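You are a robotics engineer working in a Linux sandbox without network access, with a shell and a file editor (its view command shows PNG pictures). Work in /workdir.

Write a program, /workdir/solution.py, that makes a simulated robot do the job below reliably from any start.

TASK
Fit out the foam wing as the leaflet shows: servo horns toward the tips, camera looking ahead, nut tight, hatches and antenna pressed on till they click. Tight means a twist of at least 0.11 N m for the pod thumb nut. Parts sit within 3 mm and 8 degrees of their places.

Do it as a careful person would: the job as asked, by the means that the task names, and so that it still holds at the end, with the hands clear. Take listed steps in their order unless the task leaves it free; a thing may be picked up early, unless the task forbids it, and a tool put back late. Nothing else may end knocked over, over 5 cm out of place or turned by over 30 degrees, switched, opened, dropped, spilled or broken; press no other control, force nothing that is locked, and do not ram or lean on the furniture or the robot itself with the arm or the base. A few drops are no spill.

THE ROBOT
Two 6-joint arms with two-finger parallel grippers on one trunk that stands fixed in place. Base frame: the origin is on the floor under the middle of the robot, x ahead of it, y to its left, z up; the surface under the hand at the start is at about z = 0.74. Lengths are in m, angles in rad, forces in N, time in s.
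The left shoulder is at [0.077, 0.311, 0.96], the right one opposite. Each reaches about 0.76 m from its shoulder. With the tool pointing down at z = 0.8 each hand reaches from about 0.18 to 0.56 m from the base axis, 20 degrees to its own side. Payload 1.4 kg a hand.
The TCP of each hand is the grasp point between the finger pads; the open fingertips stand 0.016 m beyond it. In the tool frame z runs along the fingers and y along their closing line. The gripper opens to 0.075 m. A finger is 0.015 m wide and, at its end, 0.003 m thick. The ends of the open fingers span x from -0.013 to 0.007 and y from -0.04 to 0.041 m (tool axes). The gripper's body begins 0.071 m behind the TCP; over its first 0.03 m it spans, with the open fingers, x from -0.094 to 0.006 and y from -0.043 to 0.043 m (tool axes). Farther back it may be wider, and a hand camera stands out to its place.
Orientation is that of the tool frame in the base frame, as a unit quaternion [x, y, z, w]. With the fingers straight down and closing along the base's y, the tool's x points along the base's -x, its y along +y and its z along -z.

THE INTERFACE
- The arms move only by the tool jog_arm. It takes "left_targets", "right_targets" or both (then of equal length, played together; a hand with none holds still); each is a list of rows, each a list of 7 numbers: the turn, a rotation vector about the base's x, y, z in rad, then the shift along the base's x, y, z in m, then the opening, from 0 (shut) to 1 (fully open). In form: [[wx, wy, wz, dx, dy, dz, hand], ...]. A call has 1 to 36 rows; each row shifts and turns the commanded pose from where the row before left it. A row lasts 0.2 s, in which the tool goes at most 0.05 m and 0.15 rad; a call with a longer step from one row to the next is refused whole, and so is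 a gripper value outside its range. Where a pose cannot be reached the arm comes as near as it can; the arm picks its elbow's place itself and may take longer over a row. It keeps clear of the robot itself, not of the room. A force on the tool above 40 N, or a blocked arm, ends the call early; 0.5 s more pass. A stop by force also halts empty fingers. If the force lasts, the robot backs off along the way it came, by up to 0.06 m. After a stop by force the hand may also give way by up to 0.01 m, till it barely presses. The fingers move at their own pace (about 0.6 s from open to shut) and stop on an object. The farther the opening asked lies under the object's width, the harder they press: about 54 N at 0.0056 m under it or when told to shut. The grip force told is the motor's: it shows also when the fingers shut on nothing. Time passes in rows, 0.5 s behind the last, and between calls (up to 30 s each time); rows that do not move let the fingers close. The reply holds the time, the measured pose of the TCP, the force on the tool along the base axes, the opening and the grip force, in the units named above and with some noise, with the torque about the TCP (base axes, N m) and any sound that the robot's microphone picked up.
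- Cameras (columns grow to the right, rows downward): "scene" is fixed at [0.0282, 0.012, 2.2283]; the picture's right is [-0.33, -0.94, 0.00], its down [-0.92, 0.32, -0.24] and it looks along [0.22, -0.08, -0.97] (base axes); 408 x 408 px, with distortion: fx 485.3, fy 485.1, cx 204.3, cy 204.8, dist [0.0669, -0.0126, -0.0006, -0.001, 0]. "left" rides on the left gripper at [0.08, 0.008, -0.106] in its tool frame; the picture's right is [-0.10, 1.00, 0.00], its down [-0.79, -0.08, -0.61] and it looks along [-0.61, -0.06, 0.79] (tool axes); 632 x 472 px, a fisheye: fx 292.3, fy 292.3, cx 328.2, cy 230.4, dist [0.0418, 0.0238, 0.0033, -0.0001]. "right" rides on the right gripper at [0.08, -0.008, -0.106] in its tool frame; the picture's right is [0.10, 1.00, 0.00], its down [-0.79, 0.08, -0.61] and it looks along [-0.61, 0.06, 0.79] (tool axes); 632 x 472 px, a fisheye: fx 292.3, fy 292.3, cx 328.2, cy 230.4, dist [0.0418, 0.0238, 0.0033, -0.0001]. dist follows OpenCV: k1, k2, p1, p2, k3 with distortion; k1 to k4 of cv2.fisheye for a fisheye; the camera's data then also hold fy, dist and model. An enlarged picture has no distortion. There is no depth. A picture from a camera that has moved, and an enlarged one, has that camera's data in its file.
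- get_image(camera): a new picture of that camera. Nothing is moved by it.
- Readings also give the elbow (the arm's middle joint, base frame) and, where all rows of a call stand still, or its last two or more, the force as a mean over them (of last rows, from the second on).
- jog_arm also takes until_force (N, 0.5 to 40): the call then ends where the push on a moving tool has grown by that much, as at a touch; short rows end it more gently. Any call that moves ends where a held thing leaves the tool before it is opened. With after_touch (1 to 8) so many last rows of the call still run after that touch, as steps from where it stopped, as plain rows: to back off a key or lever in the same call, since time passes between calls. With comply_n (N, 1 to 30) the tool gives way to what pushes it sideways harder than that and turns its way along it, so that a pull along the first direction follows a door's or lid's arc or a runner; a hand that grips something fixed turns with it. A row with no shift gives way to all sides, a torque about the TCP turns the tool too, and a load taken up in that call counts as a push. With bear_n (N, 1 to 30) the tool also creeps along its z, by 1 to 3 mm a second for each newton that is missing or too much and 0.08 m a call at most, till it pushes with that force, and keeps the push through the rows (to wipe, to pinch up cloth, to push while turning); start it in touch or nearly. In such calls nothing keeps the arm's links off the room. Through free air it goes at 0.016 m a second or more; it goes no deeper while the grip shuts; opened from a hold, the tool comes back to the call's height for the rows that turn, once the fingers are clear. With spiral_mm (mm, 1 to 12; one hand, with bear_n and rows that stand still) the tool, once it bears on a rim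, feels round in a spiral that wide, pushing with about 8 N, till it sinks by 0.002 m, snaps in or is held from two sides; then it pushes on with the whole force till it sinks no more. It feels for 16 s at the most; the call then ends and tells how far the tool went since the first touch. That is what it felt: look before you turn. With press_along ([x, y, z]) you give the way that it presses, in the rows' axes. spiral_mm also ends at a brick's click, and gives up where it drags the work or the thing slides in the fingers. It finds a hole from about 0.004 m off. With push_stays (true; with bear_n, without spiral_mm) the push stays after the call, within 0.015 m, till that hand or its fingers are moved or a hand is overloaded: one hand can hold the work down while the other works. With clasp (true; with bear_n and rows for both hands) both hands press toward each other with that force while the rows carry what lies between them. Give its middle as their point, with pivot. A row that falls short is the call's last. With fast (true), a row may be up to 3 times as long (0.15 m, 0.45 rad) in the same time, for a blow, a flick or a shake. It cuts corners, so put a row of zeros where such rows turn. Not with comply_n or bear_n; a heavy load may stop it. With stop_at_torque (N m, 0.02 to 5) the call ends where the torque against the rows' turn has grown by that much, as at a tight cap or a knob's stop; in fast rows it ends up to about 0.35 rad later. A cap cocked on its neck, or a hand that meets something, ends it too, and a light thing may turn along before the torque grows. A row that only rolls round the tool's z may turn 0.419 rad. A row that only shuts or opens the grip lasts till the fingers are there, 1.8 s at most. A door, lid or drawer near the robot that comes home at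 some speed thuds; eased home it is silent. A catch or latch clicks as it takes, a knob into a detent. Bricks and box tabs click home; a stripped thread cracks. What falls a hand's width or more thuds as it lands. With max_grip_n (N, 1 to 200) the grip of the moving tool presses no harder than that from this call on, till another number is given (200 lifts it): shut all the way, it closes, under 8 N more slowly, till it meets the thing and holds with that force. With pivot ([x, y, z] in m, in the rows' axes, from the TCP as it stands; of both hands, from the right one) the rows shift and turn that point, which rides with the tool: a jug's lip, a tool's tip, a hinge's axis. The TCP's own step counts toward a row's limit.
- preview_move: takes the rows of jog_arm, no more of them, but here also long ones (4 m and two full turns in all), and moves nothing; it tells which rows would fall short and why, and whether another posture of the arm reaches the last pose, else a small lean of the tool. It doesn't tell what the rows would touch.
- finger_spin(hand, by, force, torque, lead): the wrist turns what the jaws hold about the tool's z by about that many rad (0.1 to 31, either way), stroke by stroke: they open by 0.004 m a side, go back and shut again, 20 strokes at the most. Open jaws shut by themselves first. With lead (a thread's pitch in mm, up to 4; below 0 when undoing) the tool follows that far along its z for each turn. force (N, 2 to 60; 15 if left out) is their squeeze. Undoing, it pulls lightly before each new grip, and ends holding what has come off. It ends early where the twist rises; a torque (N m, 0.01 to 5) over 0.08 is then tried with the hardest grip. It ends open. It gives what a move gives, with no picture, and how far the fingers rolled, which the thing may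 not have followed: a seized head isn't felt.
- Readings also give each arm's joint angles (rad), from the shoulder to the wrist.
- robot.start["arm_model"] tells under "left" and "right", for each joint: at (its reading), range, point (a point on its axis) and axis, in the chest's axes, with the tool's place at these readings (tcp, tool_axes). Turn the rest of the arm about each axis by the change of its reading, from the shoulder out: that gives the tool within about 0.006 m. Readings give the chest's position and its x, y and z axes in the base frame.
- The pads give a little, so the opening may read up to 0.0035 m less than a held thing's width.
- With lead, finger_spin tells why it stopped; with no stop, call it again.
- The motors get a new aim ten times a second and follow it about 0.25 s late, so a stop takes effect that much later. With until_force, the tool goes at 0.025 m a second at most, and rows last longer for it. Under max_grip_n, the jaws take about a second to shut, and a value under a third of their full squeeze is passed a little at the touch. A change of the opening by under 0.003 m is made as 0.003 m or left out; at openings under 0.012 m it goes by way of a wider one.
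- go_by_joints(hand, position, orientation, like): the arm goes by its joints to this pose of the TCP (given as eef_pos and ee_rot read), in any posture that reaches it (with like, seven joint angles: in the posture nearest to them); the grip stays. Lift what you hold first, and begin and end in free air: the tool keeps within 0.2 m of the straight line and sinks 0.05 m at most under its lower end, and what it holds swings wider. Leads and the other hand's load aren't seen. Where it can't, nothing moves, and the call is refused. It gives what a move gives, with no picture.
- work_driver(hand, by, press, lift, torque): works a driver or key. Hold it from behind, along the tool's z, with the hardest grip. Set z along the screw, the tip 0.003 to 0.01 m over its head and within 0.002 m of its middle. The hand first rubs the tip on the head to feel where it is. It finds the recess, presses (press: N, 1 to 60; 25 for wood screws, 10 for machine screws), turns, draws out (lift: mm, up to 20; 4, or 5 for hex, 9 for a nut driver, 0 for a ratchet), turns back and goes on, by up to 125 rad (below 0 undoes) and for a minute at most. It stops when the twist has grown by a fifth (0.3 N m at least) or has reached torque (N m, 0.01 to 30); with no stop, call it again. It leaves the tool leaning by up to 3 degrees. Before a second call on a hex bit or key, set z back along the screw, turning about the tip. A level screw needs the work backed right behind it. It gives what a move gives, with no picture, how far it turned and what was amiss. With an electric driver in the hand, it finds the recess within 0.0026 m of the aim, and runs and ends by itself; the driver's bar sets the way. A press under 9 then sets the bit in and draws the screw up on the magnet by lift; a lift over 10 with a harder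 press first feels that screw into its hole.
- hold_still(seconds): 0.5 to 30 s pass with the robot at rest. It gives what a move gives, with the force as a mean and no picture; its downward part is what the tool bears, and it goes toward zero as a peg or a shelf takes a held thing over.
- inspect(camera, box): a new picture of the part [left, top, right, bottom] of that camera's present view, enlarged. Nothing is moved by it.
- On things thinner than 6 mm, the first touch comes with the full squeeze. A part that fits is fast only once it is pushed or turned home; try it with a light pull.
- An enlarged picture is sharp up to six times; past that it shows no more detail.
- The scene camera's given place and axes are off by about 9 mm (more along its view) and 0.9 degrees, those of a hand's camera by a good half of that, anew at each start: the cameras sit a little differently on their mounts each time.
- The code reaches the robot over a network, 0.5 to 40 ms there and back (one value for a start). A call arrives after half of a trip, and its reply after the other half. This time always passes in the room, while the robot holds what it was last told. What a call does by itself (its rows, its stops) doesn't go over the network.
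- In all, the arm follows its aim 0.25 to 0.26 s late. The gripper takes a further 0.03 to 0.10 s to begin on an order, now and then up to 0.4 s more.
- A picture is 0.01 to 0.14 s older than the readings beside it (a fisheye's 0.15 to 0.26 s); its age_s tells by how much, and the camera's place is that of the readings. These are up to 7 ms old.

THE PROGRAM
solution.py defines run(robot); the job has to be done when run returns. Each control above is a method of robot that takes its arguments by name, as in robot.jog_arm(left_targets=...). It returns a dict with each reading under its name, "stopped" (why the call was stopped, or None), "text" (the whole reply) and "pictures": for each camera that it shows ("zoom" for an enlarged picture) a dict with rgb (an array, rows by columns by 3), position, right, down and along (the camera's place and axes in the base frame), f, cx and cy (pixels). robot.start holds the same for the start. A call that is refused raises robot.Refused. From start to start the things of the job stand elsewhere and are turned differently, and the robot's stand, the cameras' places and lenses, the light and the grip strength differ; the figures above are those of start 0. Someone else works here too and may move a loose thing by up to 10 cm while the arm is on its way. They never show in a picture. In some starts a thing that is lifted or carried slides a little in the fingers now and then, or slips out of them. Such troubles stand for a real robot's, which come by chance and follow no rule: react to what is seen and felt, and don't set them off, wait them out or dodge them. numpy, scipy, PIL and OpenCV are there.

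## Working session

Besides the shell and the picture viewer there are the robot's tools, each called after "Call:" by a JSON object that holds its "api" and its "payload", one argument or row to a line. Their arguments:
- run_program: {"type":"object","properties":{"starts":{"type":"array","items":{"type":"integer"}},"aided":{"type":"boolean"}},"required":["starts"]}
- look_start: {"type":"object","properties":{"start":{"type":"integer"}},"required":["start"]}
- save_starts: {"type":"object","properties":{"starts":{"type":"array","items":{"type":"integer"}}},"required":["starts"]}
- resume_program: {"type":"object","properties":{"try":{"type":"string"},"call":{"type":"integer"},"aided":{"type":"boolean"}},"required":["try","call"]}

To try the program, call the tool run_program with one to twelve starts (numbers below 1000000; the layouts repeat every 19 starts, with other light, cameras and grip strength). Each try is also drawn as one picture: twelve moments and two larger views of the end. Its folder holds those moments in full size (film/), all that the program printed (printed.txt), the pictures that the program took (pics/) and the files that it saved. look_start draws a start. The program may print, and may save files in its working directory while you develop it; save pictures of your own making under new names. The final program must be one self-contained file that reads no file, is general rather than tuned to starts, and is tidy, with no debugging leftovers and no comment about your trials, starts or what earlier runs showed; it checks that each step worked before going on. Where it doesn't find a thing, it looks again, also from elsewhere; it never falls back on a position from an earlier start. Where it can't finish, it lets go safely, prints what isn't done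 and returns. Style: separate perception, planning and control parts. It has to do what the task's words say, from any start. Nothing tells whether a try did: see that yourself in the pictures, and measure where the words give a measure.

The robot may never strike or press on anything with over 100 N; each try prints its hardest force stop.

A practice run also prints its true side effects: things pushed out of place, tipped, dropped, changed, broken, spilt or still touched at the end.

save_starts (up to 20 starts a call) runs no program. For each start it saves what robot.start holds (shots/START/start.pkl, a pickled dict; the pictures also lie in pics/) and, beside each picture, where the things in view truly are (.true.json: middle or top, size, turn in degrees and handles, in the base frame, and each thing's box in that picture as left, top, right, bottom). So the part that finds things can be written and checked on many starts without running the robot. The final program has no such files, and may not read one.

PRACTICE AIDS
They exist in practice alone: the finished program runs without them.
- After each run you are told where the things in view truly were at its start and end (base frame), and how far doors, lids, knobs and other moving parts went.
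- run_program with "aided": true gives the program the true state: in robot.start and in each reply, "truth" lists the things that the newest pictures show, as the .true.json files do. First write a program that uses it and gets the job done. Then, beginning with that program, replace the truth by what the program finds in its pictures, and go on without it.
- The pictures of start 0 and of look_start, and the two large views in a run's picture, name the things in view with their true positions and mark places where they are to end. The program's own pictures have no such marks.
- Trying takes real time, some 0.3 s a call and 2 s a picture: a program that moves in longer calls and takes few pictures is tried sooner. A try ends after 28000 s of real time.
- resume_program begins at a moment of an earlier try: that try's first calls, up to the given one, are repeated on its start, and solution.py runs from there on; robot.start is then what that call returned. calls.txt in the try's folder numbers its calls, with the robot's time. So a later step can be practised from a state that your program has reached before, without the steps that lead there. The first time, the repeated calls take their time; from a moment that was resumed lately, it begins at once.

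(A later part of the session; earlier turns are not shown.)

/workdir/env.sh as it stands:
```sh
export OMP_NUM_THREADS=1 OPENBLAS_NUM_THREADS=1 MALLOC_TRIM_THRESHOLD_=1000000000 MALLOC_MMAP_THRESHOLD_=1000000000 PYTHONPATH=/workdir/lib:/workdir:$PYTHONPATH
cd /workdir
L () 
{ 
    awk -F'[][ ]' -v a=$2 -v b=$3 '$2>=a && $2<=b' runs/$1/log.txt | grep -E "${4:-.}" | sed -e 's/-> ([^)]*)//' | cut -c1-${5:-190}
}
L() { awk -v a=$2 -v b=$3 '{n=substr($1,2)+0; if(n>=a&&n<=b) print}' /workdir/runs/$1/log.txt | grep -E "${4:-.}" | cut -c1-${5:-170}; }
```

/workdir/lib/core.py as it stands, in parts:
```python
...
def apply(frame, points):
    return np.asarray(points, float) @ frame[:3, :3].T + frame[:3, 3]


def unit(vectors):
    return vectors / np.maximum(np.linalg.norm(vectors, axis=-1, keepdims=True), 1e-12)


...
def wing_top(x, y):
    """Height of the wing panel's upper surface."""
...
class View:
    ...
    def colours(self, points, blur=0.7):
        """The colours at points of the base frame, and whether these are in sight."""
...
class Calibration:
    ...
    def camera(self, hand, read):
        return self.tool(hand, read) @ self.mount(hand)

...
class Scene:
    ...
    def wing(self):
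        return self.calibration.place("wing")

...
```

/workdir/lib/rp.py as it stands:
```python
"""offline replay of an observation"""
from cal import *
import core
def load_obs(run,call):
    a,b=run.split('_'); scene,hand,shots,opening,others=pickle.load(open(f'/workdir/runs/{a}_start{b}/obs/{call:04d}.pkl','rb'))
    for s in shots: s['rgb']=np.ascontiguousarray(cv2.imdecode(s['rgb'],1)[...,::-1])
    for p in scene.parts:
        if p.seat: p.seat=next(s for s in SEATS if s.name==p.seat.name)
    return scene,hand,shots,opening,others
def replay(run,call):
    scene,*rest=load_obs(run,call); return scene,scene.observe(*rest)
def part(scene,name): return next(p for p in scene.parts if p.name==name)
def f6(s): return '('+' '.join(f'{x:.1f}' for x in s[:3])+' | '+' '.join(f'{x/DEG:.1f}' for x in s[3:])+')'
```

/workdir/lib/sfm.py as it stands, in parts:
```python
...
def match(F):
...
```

```bash
cd /workdir; source env.sh; sed -n 196,304p src/c_catalogue.py | grep -v '^$'; sed -n 338,356p src/c_catalogue.py
```

```text
    return Shape([Solid([[(0, y, 0), (150, y, 0), (150, y, 275), (125, y, 275)] for y in (-225, 225)], "white")], spacing=50)
@dataclass
class Grip:
    """Two opposite faces to hold a part by, given by the box between them."""
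    axis: int               # the fingers close along this axis of the part
    low: tuple
    high: tuple
class Kind:
    """A kind of part.  It is the same after a turn of 360 / `turns` degrees about z, and also upside
    down if it is reversible.  `lettering` gives the half sizes of the print on its top.  A thin part
    shows only its edge to the camera of the hand that holds it.  One that topples stands on a narrow
    foot.  `knobs` are the points to press it on."""
    def __init__(self, shape, colour, turns, grips, lettering=None, reversible=False, thin=False, topples=False, tray="left", knobs=None):
        self.shape, self.colour, self.turns, self.grips = shape, colour, turns, grips
        self.lettering, self.thin, self.topples, self.tray = lettering, thin, topples, tray
        self.slender = thin or topples      # it takes a view from the side to tell how it is held
        self.knobs = np.array(knobs or [(0, 0, shape.high[2])], float)
        self.symmetries = [turn(Z, 2 * np.pi * step / turns) for step in range(turns)]
        if reversible:
            self.symmetries += [shift(0, 0, shape.high[2]) @ turn(Y, np.pi) @ other for other in self.symmetries]
        square = abs(2 * shape.high[0] - shape.high[2]) < 2
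        self.lookalikes = [shift(*shape.middle) @ turn(Y, angle * DEG) @ shift(*-shape.middle)
                           for angle in range(0, 360 if lettering else 1, 90 if square else 180)]
        coloured = np.vstack([solid.corners for solid in shape.solids if solid.colour == colour])
        self.spot, self.spot_size = (coloured.min(0) + coloured.max(0)) / 2, np.sort(np.ptp(coloured, axis=0) + 2)
        hull = ConvexHull(shape.corners).equations
        volumes = [np.prod(np.ptp(solid.corners, axis=0) + 2 * solid.radius) for solid in shape.solids]
        self.centre = np.average([solid.corners.mean(0) for solid in shape.solids], 0, volumes)
        heights = -(hull @ np.r_[self.centre, 1])
        self.rests = [-Z]       # the directions of the part that can point down
        for down in (X, -X, Y, -Y, Z):
            for _ in range(8):
                face = (heights / np.maximum(hull[:, :3] @ down, 1e-9)).argmin()
                down = hull[face, :3]
            if heights[face] < 3 * heights.min() and all(
                    symmetry[:3, :3] @ down @ rest < 0.9 for rest in self.rests for symmetry in self.symmetries):
                self.rests.append(down)
    def resting(self, down, angle, x, y, floor):
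        """The pose with `down` pointing down, turned by an angle, and with its coloured spot above (x, y)."""
        axis = np.cross(down, -Z)
        frame = turn(Z, angle) @ turn(unit(axis) if axis @ axis > 1e-9 else Y, math.acos(np.clip(-down[2], -1, 1)))
        spot = apply(frame, self.spot)
        return shift(x - spot[0], y - spot[1], floor - apply(frame, self.shape.corners)[:, 2].min()) @ frame
def box_grips(length, width, height, inset):
    """The pairs of faces of a block, with edges rounded by `inset`, that fit between the fingers."""
    low, high = np.array([-length / 2, -width / 2, 0]), np.array([length / 2, width / 2, height])
    return [Grip(axis, low + inset * (1 - way), high - inset * (1 - way)) for axis, way in enumerate(np.eye(3))
            if (high - low)[axis] < FULL_OPENING - 9]
def plain_kind(length, width, height, colour, radius, lettering):
    return Kind(Shape([block(length, width, 0, height, colour, radius)]), colour, 2,
                box_grips(length, width, height, radius), lettering)
WING = make_wing()
WING_BODY = make_wing_body()
TRAY = make_tray()
TRAY_LABEL = Shape([box(-143, -131, -50, 50, 0, TRAY_FLOOR, "white")], spacing=50)
LEAFLET = make_leaflet()
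SHELF = Shape([box(-200, 160, -425, 425, 795, 859, "black"), box(-200, 62, -425, 425, 859, 1060, "black")]
              + [box(0, 128, y - 60, y + 60, 859, 1022, "black") for y in (-300, 300)], spacing=1000)     # the robot's trunk
KINDS = {
    "spar": Kind(Shape([block(5, 220, 0, 12, "black", 0.8)], spacing=2.5), "black", 2,
                 [Grip(0, (-2.5, -90, 0.8), (2.5, 90, 11.2)), Grip(2, (-1.7, -10, 0), (1.7, 10, 12))],
                 reversible=True, thin=True, tray="right", knobs=[(0, y, 12) for y in (0, -50, 50)]),
    "servo": Kind(make_servo(), "blue", 1, box_grips(23, 24, 12.1, 1), knobs=[(0, 6, 12.1)]),
    "battery": plain_kind(70, 34, 24, "yellow", 2.5, (22, 3.5)),
    "autopilot": plain_kind(26, 36, 16, "green", 0.9, (4.5, 11)),
    "receiver": plain_kind(14, 28, 15, "white", 0.8, (3, 5)),
    "motor driver": plain_kind(15, 36, 15, "red", 3.1, (2, 11)),
    "transmitter": Kind(make_transmitter(), "purple", 4, box_grips(28, 28, 10, 1), knobs=[(x, 0, 10) for x in (-10.5, 10.5)]),
    "satellite": Kind(Shape([block(24, 24, 0, 13, "black", 1), block(18.1, 18.1, 12, 17, "tan", 0.4)]), "black", 4,
                      box_grips(24, 24, 13, 1)),
    "pod": Kind(make_pod(), "crimson", 1, [Grip(1, (29, -10.9, 9), (32.5, 10.9, 29))],
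                knobs=[(7, y, 3.5) for y in (-10, 10)]),
    "nut": Kind(make_nut(), "teal", 24, [Grip(1, (-1, -8.85, 3), (1, 8.85, 12)), Grip(2, (-5, -5, 0), (5, 5, 12))], tray="right"),
    "tail hatch": Kind(make_hatch(64, 16, "black"), "black", 2, [Grip(1, (-29, -27, 0), (29, 27, 11))], tray="right"),
    "nose hatch": Kind(make_hatch(114, 19, "orange"), "orange", 2, [Grip(1, (-54, -27, 0), (54, 27, 14))], tray="right"),
    "antenna": Kind(make_antenna(), "gold", 24, [Grip(1, (-1, -8.8, 31), (1, 8.8, 42.5)), Grip(2, (-4, -4, 0), (4, 4, 45))],
                    topples=True, tray="right"),
    "camera": Kind(make_camera(), "teal", 1, [Grip(1, (-3, -11.5, 10), (8, 11.5, 21.2))], knobs=[(2, 0, 24.9)]),
    "fin": Kind(make_fin(), "orange", 1, [Grip(1, (18, -2, 46), (36, 2, 77)), Grip(0, (-29.8, -2, 0), (29.8, 2, 21))],
                thin=True, knobs=[(21, 0, 78)]),
}
@dataclass
class Tray:
    name: str
    body: Shape
    holders: list       # the kinds of part that it has holders for, each with its pose in the tray
TRAYS = {
    "left": Tray("gear tray", make_tray_body([(19.7, -61.9, 23, 5, 16), (101.7, -61.9, 23, 5, 16), (81.9, 20.1, 2, 2, 12)]),
                 [("fin", shift(19.7, -61.9, TRAY_FLOOR)), ("fin", shift(101.7, -61.9, TRAY_FLOOR)),
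                  ("pod", shift(81.9, 20.1, TRAY_FLOOR))]),
    "right": Tray("hatch tray", make_tray_body([(-82, 67.9, 10, 5.5, 12), (98, 67.9, 10, 5.5, 12), (35, -59, 2.5, 2.5, 12)]),
                  [("spar", shift(8, 67.9, TRAY_FLOOR) @ turn(Z, np.pi / 2))]),
}
    Seat("spar", "spar", shift(20, 0, 10), DECK - 10, 13.5, "slot"),
    panel_pocket("left servo", "servo", 63, 122, 6, np.pi),
    panel_pocket("right servo", "servo", 63, -122, 6),
    deck_pocket("battery", "battery", -61.1, 12),
    deck_pocket("autopilot", "autopilot", 46.9, 19),
    deck_pocket("radio receiver", "receiver", -7, 19),
    deck_pocket("motor driver", "motor driver", 75.1, 19),
    panel_pocket("video transmitter", "transmitter", -11, -72, 13),
    panel_pocket("satellite receiver", "satellite", -11, 72, 13),
    Seat("motor pod", "pod", shift(STUD_X, 0, DECK), 10, 3, "stud"),
    Seat("thumb nut", "nut", shift(STUD_X, 0, DECK + 3.5), 6.5, 4, "thread", leans=(10, 35)),
    Seat("tail hatch", "tail hatch", shift(59, 0, DECK), 5, 3.5, "clips"),
    Seat("nose hatch", "nose hatch", shift(-47, 0, DECK), 5, 3.5, "clips"),
    Seat("antenna", "antenna", shift(-11, -72, 27), 8, 5, "post", leans=(-8, 8)),
    deck_pocket("camera", "camera", -123.2, 19),
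    Seat("right fin", "fin", shift(79.2, -202, 3.3), 18.5, 13.5, "slot"),
    Seat("left fin", "fin", shift(79.2, 202, 3.3), 18.5, 13.5, "slot"),
]
NUT_SEAT = next(seat for seat in SEATS if seat.fit == "thread")
```

```bash
cd /workdir; source env.sh; sed -n 50,197p src/e_search.py | grep -v '^$' | awk '/^def search_wing|^def search_tray|^def search_leaflet/{skip=1;print;next} /^(def|class) /{skip=0} !skip'; sed -n 133,141p src/f_calibration.py
```

```text
        fit.frame = self.camera @ fit.frame
        return fit
def sight_map(points):
    rays = unit(points)
    return (320 + 420 * rays[..., :2] / (1 + rays[..., 2:])).astype(np.float32)
WORK_AREA = (40, 860, -800, 800)
CELL = 5.0
def table_grid(height, cell):
    """Points on a level plane over the work area; rows run along x and columns along y."""
    x, y = np.meshgrid(np.arange(*WORK_AREA[:2], cell), np.arange(*WORK_AREA[2:], cell), indexing="ij")
    return np.stack([x, y, np.full_like(x, height)], -1)
def top_view(view, height, cell=CELL):
    colours, shown = view.colours(table_grid(height, cell), 1.0)
    return colour_features(colours), shown
def best_placement(evidence, patterns, headings):
    """Slides and turns patterns over maps of evidence; gives the best pose on the table and its score."""
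    size, best = len(patterns[0]), (np.eye(4), -1.0)
    for angle in headings:
        spin = cv2.getRotationMatrix2D((size // 2, size // 2), np.degrees(angle), 1)
        score = sum(cv2.filter2D(layer.astype(np.float32), -1, cv2.warpAffine(pattern, spin, (size, size)),
                                 borderType=cv2.BORDER_CONSTANT) for layer, pattern in zip(evidence, patterns))
        row, column = np.unravel_index(score.argmax(), score.shape)
        if score[row, column] > best[1]:
            best = shift(WORK_AREA[0] + row * CELL, WORK_AREA[2] + column * CELL, TABLE) @ turn(Z, angle), score[row, column]
    return best
def pattern_grid(radius):
    steps = np.arange(-int(radius / CELL), int(radius / CELL) + 1) * CELL
    return np.meshgrid(steps, steps, indexing="ij")
def balanced(inside, outside):
    return (inside / inside.sum() - outside / outside.sum()).astype(np.float32)
def search_wing(view):
def search_tray(view, wing, side):
def search_leaflet(view, wing):
def table_outline(top):
    """A mask over a top view: the hull of the table top that shows in it."""
    features, shown = top
    bare = cv2.morphologyEx(((colour_match(features, "table") > 0.7) & shown).astype(np.uint8), cv2.MORPH_OPEN, np.ones((9, 9)))
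    if bare.any():
        cv2.fillConvexPoly(bare, cv2.convexHull(cv2.findNonZero(bare)), 1)
    return bare > 0
def colour_spots(top, cell, kind, favour, count):
    """Places (x, y) in a top view that have about as much of a kind's colour as that part would show.
    `favour` is a map of where the part is to be expected."""
    features, shown = top
    match = (colour_match(features, kind.colour) * shown).astype(np.float32)
    radius = max(0.3 * kind.spot_size[1], 3) / cell
    strength = cv2.GaussianBlur(match, (0, 0), radius) - cv2.GaussianBlur(match, (0, 0), 3 * radius)
    if kind.spot_size[2] > 5 * kind.spot_size[1]:
        strength = cv2.GaussianBlur(np.maximum(strength, 0), (0, 0), kind.spot_size[2] / 5 / cell) * 8
    peaks = np.argwhere((strength > 0.04) & (strength >= cv2.dilate(strength, None, iterations=int(2 * radius) + 1)))
    peaks = peaks[np.argsort(-(strength * favour)[tuple(peaks.T)])[:count]]
    return peaks * cell + (WORK_AREA[0], WORK_AREA[2])
class Patch:
    """A small picture around a line of sight, in which a part's silhouette is tried in many poses."""
    def __init__(self, view, kind, point, slack):
        self.kind, self.eye = kind, view.camera[:3, 3]
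        radius = np.linalg.norm(kind.shape.corners - kind.spot, axis=1).max()
        self.cell = min(kind.shape.extent / 14, 2.5)
        self.half, self.slack = int(1.12 * radius / self.cell) + 3, int(slack / self.cell) + 1
        self.across = unit(np.cross(point - self.eye, view.camera[:3, 1]))
        self.upward = unit(np.cross(point - self.eye, self.across))
        steps = np.arange(-self.half - self.slack, self.half + self.slack + 1) * self.cell
        self.points = point + steps[:, None, None] * self.upward + steps[:, None] * self.across
        colours, shown = view.colours(self.points, 1.0)
        features = colour_features(colours)
        self.colours = np.array([solid.colour for solid in kind.shape.solids] + [""])
        self.matches = {colour: (colour_match(features, colour) * shown).astype(np.float32) for colour in self.colours[:-1]}
        self.rays = unit(self.points[self.slack:-self.slack, self.slack:-self.slack] - self.eye)
    def scores(self, frame):
        """For each shift of the silhouette, how well the colours in it fit and those around it do not."""
        back = inv(frame)
        rays = self.rays.reshape(-1, 3) @ back[:3, :3].T
        painted = self.colours[self.kind.shape.paint(apply(back, self.eye), rays)].reshape(self.rays.shape[:2])
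        inside = (painted != "").astype(np.uint8)
        near = cv2.dilate(inside, None)
        total, weights = 0, 1e-6
        for colour, match in self.matches.items():
            mine = (painted == colour).astype(np.uint8)
            around = cv2.dilate(mine, None, iterations=3) > np.where(inside, cv2.dilate(mine, None), near)
            if mine.sum() > 2 and around.any():
                weight = math.sqrt(mine.sum())
                total = total + weight * cv2.matchTemplate(match, balanced(mine, around), cv2.TM_CCORR)
                weights += weight
        return total / weights + np.zeros((2 * self.slack + 1,) * 2)
    def best_shift(self, frame):
        """The best score, and the pose slid along the table to where it is reached."""
        scores = self.scores(frame)
        row, column = np.unravel_index(scores.argmax(), scores.shape)
        centre = apply(frame, self.kind.spot)
        ray = centre + self.cell * ((row - self.slack) * self.upward + (column - self.slack) * self.across) - self.eye
        return scores[row, column], shift(*(self.eye + ray * (centre[2] - self.eye[2]) / ray[2] - centre)) @ frame
def foam_balance(view, wing):
    """Gains for red, green and blue that make the wing's foam a neutral, light grey."""
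    x, y = np.meshgrid(np.linspace(0.15, 0.65, 12), np.linspace(-150, 150, 40))
    x = leading_edge(np.abs(y)) * (1 - x) + trailing_edge(np.abs(y)) * x
    colours, shown = view.colours(apply(wing, np.stack([x, y, wing_top(x, y)], -1)))
    foam = np.median(colours[shown], 0)
    return foam.mean() / foam * (165 / foam.mean()) ** 0.7
```

```bash
cd /workdir; source env.sh; cat > t22.py <<'E'
from rp import *
import glob,re,sys
from multiprocessing import Pool
def one(job):
    run,call,tag=job
    scene,view=replay(run,call)
    y=np.r_[-104:-30:2,32:106:2].astype(float)
    def line(x,z): 
        P=apply(scene.wing,np.stack([np.full_like(y,x),y,z+0*y],-1)); c,sh=view.colours(P[None]); return np.log(c[0]+10).mean(-1),sh[0]
    top=wing_top(20+0*y,y)
    mid,sh=line(20,top); a,sa=line(14.7,top); b,sb=line(25.3,top); f,sf=line(8,top)
    d=unit(view.camera[:3,3]-scene.wing[:3,3])@scene.wing[:3,:3]
    foam=np.median(np.r_[a[sa],b[sb]]) if sa.any() else 0
    return f'{run}:{call} {tag} dir {d[0]:.2f} {d[1]:.2f} seen {sh.mean():.1f} foam {foam:.2f} mid {np.percentile(mid[sh],[20,50,80]).round(2) if sh.any() else 0} dark {(a[sa]<4.3).sum()} {(b[sb]<4.3).sum()} min {np.r_[a[sa],b[sb],9].min():.2f}'
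jobs=[]
for d in sorted(glob.glob('runs/032_start*')):
    run=d[5:].replace('start',''); n=0; first=True
    for l in open(d+'/log.txt'):
        m=re.match(r'\[(\d+).*SEAT spar.* z \[(\d+), (\d+)',l)
        if m and n<(4 if run=='032_1' else 1): jobs.append((run,int(m.group(1)),'top'+m.group(3))); n+=1
        m=re.match(r'\[(\d+).*watch',l)
        if m and first: jobs.append((run,int(m.group(1)),'empty')); first=False
for r in sorted(Pool(8).map(one,jobs),key=lambda r:r.split()[1]): print(r)
print(wing_top(20+np.zeros(4),np.array([30,60,90,110.])))
E
nproc; python3 t22.py
```

```text
1
032_0:30 empty dir -0.48 0.63 seen 1.0 foam 5.01 mid [4.22 4.29 4.42] dark 0 1 min 4.26
032_1:30 empty dir -0.48 0.63 seen 1.0 foam 5.08 mid [4.25 4.43 4.58] dark 0 0 min 4.44
032_10:48 empty dir -0.36 0.69 seen 1.0 foam 4.88 mid [3.92 4.04 4.15] dark 0 3 min 4.09
032_11:64 empty dir -0.40 0.40 seen 0.9 foam 5.30 mid [3.74 4.22 4.47] dark 0 0 min 4.68
032_13:30 empty dir -0.45 0.64 seen 1.0 foam 5.10 mid [4.13 4.42 4.54] dark 0 0 min 4.46
032_2:43 empty dir -0.41 0.66 seen 1.0 foam 5.07 mid [4.17 4.22 4.28] dark 0 1 min 4.28
032_3:50 empty dir -0.45 0.63 seen 1.0 foam 4.99 mid [4.24 4.26 4.33] dark 0 0 min 4.31
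032_4:47 empty dir -0.47 0.61 seen 1.0 foam 5.08 mid [4.14 4.27 4.39] dark 0 1 min 4.29
032_5:45 empty dir -0.45 0.64 seen 1.0 foam 5.03 mid [4.13 4.21 4.33] dark 0 2 min 4.14
032_6:46 empty dir -0.36 0.42 seen 0.4 foam 5.22 mid [4.24 4.26 4.29] dark 0 0 min 4.64
032_8:51 empty dir -0.37 0.43 seen 0.4 foam 5.33 mid [4.37 4.43 4.46] dark 0 0 min 4.92
032_9:30 empty dir -0.51 0.77 seen 1.0 foam 5.13 mid [4.17 4.44 4.6 ] dark 2 0 min 4.07
032_10:69 top22 dir -0.54 -0.07 seen 0.6 foam 4.69 mid [3.61 3.65 4.13] dark 0 0 min 4.61
032_11:85 top22 dir -0.50 0.19 seen 1.0 foam 5.04 mid [3.76 4.03 4.18] dark 0 0 min 4.32
032_13:47 top22 dir -0.52 -0.17 seen 1.0 foam 5.04 mid [3.83 3.91 4.03] dark 0 0 min 4.41
032_2:61 top22 dir -0.51 -0.21 seen 1.0 foam 5.31 mid [3.98 4.22 4.44] dark 0 0 min 4.65
032_3:71 top22 dir -0.55 -0.03 seen 1.0 foam 5.23 mid [3.98 4.15 4.22] dark 0 0 min 4.55
032_4:88 top22 dir -0.52 -0.07 seen 1.0 foam 5.27 mid [4.02 4.08 4.22] dark 0 0 min 4.60
032_5:62 top22 dir -0.54 -0.01 seen 1.0 foam 5.12 mid [3.82 4.   4.1 ] dark 0 0 min 4.33
032_6:65 top22 dir -0.52 -0.18 seen 1.0 foam 4.95 mid [3.66 3.91 4.18] dark 0 1 min 4.29
032_8:71 top22 dir -0.51 -0.19 seen 1.0 foam 5.08 mid [3.87 4.03 4.2 ] dark 0 0 min 4.42
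032_9:51 top22 dir -0.54 -0.01 seen 1.0 foam 5.24 mid [4.01 4.14 4.23] dark 0 0 min 4.50
032_1:51 top33 dir -0.53 -0.09 seen 1.0 foam 4.96 mid [3.42 3.61 4.01] dark 0 40 min 3.58
032_1:63 top33 dir -0.53 -0.09 seen 1.0 foam 5.03 mid [3.49 3.67 4.06] dark 0 38 min 3.69
032_1:75 top33 dir -0.53 -0.09 seen 1.0 foam 4.99 mid [3.47 3.64 4.04] dark 0 39 min 3.64
032_1:79 top33 dir 0.11 0.72 seen 0.7 foam 4.83 mid [3.91 3.94 4.08] dark 0 2 min 4.08
[21.71 21.71 21.29 20.7 ]
```

```bash
cd /workdir; source env.sh; cp -r src src_032; sed -n 341,559p src/i_plan.py | grep -v '^$' | awk '/^    def (sliding|steadying|stroke|rolls|tray_goal|wing_goal|parking|hemmed_in)/{skip=1;print;next} /^    def /{skip=0} !skip'
```

```text
        """Free places between the trays where both arms reach well, and places in the trays.  What
        could roll off the table is kept in a tray."""
        corners = np.vstack([apply(frame, TRAY.corners) for _, frame in self.scene.trays()])
        hull = ConvexHull(corners[:, :2]).equations
        spots = table_grid(TABLE + 0.0, 15).reshape(-1, 3)
        spots = spots[(spots[:, :2] @ hull[:, :2].T + hull[:, 2]).max(1) < 8]
        bases = [kinematics.base for kinematics in self.calibration.kinematics.values()]
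        reach = np.max([np.linalg.norm(spots - base, axis=1) for base in bases], 0)
        areas = [] if part.kind.topples else [(spots[np.argsort(reach + 3 * np.maximum(270 - spots[:, 0], 0))], count)]
        for _, frame in self.scene.trays():
            spots = apply(frame, np.array(list(itertools.product(range(-105, 106, 15), range(-45, 46, 15), [TRAY_FLOOR]))))
            reach = np.min([np.linalg.norm(spots - base, axis=1) for base in bases], 0)
            areas.append((spots[np.argsort(np.abs(reach - 420) + 0.5 * np.abs(spots[:, 1] - frame[1, 3]))], 3 if part.kind.topples else 1))
        radius = min(np.linalg.norm((part.kind.shape.corners - part.kind.spot)[:, :2], axis=1).max(), 30) + 12
        rings, chosen = np.vstack([circle(0, 0, 5.5, share * radius, 16) for share in (0.3, 0.65, 1)]), []
        for spots, count in areas:
            limit = len(chosen) + count
            for spot in spots[obstacles.room(spots[:, None] + rings, 0, 5) > 4.9]:
                if len(chosen) < limit and all(np.linalg.norm(spot - other) > 55 for other in chosen):
                    chosen.append(spot)
        return chosen
    def by_way_of_stop(self, part, seat, sources, targets, limit):
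        """A carry to a stop from which further carries lead to the seat.  A fin, which does not stand
        by itself, can stop in the other fin's socket."""
        obstacles = self.obstacles(part)
        stops = [(frame, extra + 3 * (part.name == "fin"), None) for frame, extra in self.table_stops(part, obstacles, 6)]
        stops += [(self.scene.wing @ other.frame, 0, other) for other in self.free_sockets() if part.name == "fin" and other is not seat]
        least = [[np.array([site.least(number) if bound < 6 else np.inf for number, bound in enumerate(site.bound)])
                  for site in ends] for ends in (sources, targets)]
        sites = [self.sites(part, frame, obstacles, False, socket) for frame, _, socket in stops]
        if not sites:
            return Carry()
        reach, extras = np.array([[site.bound for site in pair] for pair in sites]), np.array([stop[1] for stop in stops])
        into, onward = ((reach + ends).min((1, 2)) for ends in least)
        further = np.full(len(stops), np.inf)       # the least cost from a stop by way of more stops
        for _ in range(2):
            via = (reach + (extras + np.minimum(onward, further))[:, None, None]).min(0) + 2 * self.DETOUR
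            further = (reach + via + [family.costs[0] for family in sources[0].families]).min((1, 2))
        bounds, best = into + extras + np.minimum(onward, further), Carry(limit)
        for number in np.argsort(bounds)[:60]:
            if bounds[number] + 0.4 >= best.cost:
                break
            first = cheapest(map(best_carry, sources, sites[number]))
            if first.take:
                again, limit = self.sites(part, stops[number][0], obstacles, True), best.cost - first.cost
                rest = cheapest(best_carry(*ends, limit) for ends in zip(again, targets)).cost
                if further[number] < onward[number]:
                    rest = min(rest, *(site.least_with(costs, limit) for site, costs in zip(again, via)))
                first.cost += extras[number] + rest
                best = cheapest([best, first])
        return Carry(best.cost + self.DETOUR, best.take, best.leave, best.seat) if best.take else Carry()
    def pose_costs(self, hand, tools, opening, lift, others=()):
        """The costs of some poses of a tool that is to be free from `lift` over them."""
        kinematics = self.calibration.kinematics[hand]
        margin = self.calibration.margin(hand, raised(tools, RAISES[[0, -1]])).min(-1)
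        room = self.obstacles().room_for_arm(kinematics, shift(0, 0, lift) @ tools, opening, 7)
        distance = Obstacles(others).room_for_arm(kinematics, shift(0, 0, 30) @ tools, opening, 40)
        costs = 40 * np.maximum(0.3 - margin, 0) ** 2 + (7 - room) / 3 + (40 - distance) / 15
        return np.where((margin > LEAST_MARGIN) & (room > 2) & (distance > 12), costs, np.inf)
    def pointing(self, hand, point, turns):
        """Poses of a tool, for a list of (lean, roll) in degrees, whose shut fingertips lie on a point."""
        place = shift(*point) @ self.facing(hand, point)
        return np.array([place @ turn(Y, -lean * DEG) @ turn(Z, roll * DEG) @ TIP_DOWN for lean, roll in turns])
    def touch(self, point):
        """A hand and a pose of its tool, as upright as can be, whose shut fingertips lie on a point."""
        turns, choices = list(itertools.product((0, 10, 20, 30, 45), range(-90, 91, 30))), []
        costs = np.array([(tilt / 15) ** 2 + abs(roll) / 150 for tilt, roll in turns])
        for hand in HANDS:
            tools = self.pointing(hand, point, turns)
            choices += zip(costs + self.pose_costs(hand, tools, 0, 9), tools, itertools.repeat(hand))
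        cost, tool, hand = min(choices, key=lambda choice: choice[0])
        return (hand, tool) if cost < np.inf else (None, None)
    def nudge(self, part):
        """A hand, a pose of its tool with shut fingertips on a part that cannot be taken where it lies,
        and the shift by which it draws the part to a better place; or None."""
        frame, obstacles = self.scene.where(part), self.obstacles(part)
        skin, shifts = apply(frame, part.kind.shape.skin), []
        for angle, length in itertools.product(np.arange(12) * 30 * DEG, (20, 50, 90, 140)):
            way = length * np.array([math.cos(angle), math.sin(angle), 0])
            rooms = obstacles.room(skin + 3 * Z + np.linspace(0, 1, 8)[:, None, None] * way, 0, 2)
            if rooms[1:].min() >= min(rooms[0], 1):
                sites = self.sites(part, shift(*way) @ frame, obstacles, True)
                shifts.append((min(site.least_with(np.zeros(len(site.families)), 6) for site in sites) + length / 150, way))
        tops = skin[:, :2] * 0.7 + 0.3 * apply(frame, part.kind.centre)[:2]
        depths = [part.kind.shape.entries(apply(inv(frame), (*top, TABLE + 150)), -frame[2:3, :3]).min() for top in tops]
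        tops = np.c_[tops, TABLE + 150 - np.array(depths)][np.isfinite(depths)]
        turns, best = list(itertools.product(range(0, 61, 10), range(-105, 106, 15))), (np.inf, None)
        for cost, way in sorted(shifts, key=lambda pair: pair[0])[:4]:
            point = tops[(tops @ (unit(way) - Z)).argmax()]
            for hand in HANDS:
                tools = self.pointing(hand, point, turns)
                costs = sum(self.pose_costs(hand, shift(*share * way) @ tools, 0, 7) for share in (0, 0.5, 1))
                costs += np.array([tilt / 30 for tilt, _ in turns]) + 3 * cost
                best = min(best, (costs.min(), (hand, tools[costs.argmin()], way)), key=lambda pair: pair[0])
        return best[1]
    def facing(self, hand, point):
        """The turn that takes x to the direction from an arm's base to a point."""
        return turn(Z, math.atan2(*(point - self.calibration.kinematics[hand].base)[1::-1]))
    def rolls(self, hand, tool, way, opening, others):
    def stroke(self, hand, height, others=()):
    def steadying(self, hand, others):
    def wing_goal(self):
    def tray_goal(self, name):
    def sliding(self, name, goal):
    def route(self, hand, start, goal, opening, others):
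        """Poses that lead a hand and its load from start to goal clear of everything, or None."""
        kinematics, part = self.calibration.kinematics[hand], self.scene.load(hand)
        obstacles, load = self.obstacles().plus(others), part and (part.kind.shape, part.frame)
        ends = kinematics.angles(np.array([start, goal]))
        choices = [ends[:0]]
        for level in (TABLE + 110, TABLE + 160, TABLE + 220):
            lifted = np.array([shift(0, 0, max(level - end[2, 3], 0)) @ end for end in (start, goal)])
            choices.append(np.clip(kinematics.angles(lifted), *(kinematics.limits + (0.08, -0.08)).T))
        hub = kinematics.angles(shift(*kinematics.base + (340, 0, 0)) @ DOWNWARD)
        hubs = np.where([True, False, False, False, False, True], ends, hub)
        choices += [np.array([choices[2][0], *hubs, choices[2][1]]), hubs]
        best = (-np.inf, None)
        for vias in choices:
            corners = np.vstack([ends[0], vias, ends[1]])
            angles = np.vstack([corners[:1]] + [np.linspace(a, b, math.ceil(np.abs(b - a).max() / 0.05) + 1)[1:]
                                                for a, b in zip(corners, corners[1:])])
            tools = kinematics.tool(angles)
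            room = obstacles.room_for_arm(kinematics, tools, opening, CRUISE_ROOM, load)
            along = np.r_[0, np.cumsum(np.linalg.norm(np.diff(tools[:, :3, 3], axis=0), axis=1))]
            needed = np.minimum(min(room[0], 0.6 * room[0]) + 0.15 * along, 0.6 * room[-1] + 0.15 * (along[-1] - along))
            spare = (room - np.minimum(needed, CRUISE_ROOM - 1)).min()
            if spare >= 0:
                return np.array([*tools[1:-1], goal])
            if room.min() >= min(room[0], room[-1], 6) and spare > best[0]:
                best = spare, np.array([*tools[1:-1], goal])
        return best[1]
    def viewpoint(self, hand, target, distance, others, used=(), ways=DOWN):
        """A pose from which the hand's camera sees a point, about along one of the given directions and
        unlike the views used so far."""
        kinematics, mount = self.calibration.kinematics[hand], self.calibration.mounts[hand]
        bearing = math.atan2(*(target - kinematics.base)[1::-1])
        tools, costs = [], []
        for swing, pitch, slant in itertools.product(np.arange(-125, 126, 25), (-80, -60, -40, -20, 0, 15), (20, 40)):
            rotation = (turn(Z, bearing + swing * DEG) @ turn(Y, pitch * DEG) @ DOWNWARD)[:3, :3]
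            sight = rotation @ (-math.sin(slant * DEG), 0, math.cos(slant * DEG))
            tools.append(pose(target - distance * sight - rotation @ mount[:3, 3], rotation))
            alike = max((math.exp(-(np.linalg.norm(sight - other) / 0.45) ** 2) for other in used), default=0)
            costs.append(4 * (1 - max(sight @ way for way in ways)) + abs(swing) / 250 + abs(pitch) / 100 + 3 * alike)
        tools, part = np.array(tools), self.scene.load(hand)
        room = self.obstacles().plus(others).room_for_arm(kinematics, tools, FULL_OPENING, CRUISE_ROOM,
                                                          part and (part.kind.shape, part.frame))
        costs = np.where((self.calibration.margin(hand, tools) > 0.1) & (room >= CRUISE_ROOM), costs, np.inf)
        return (costs.min(), tools[costs.argmin()]) if np.isfinite(costs.min()) else (np.inf, None)
    def hemmed_in(self, hand, tool, opening):
    def parking(self, hand):
```

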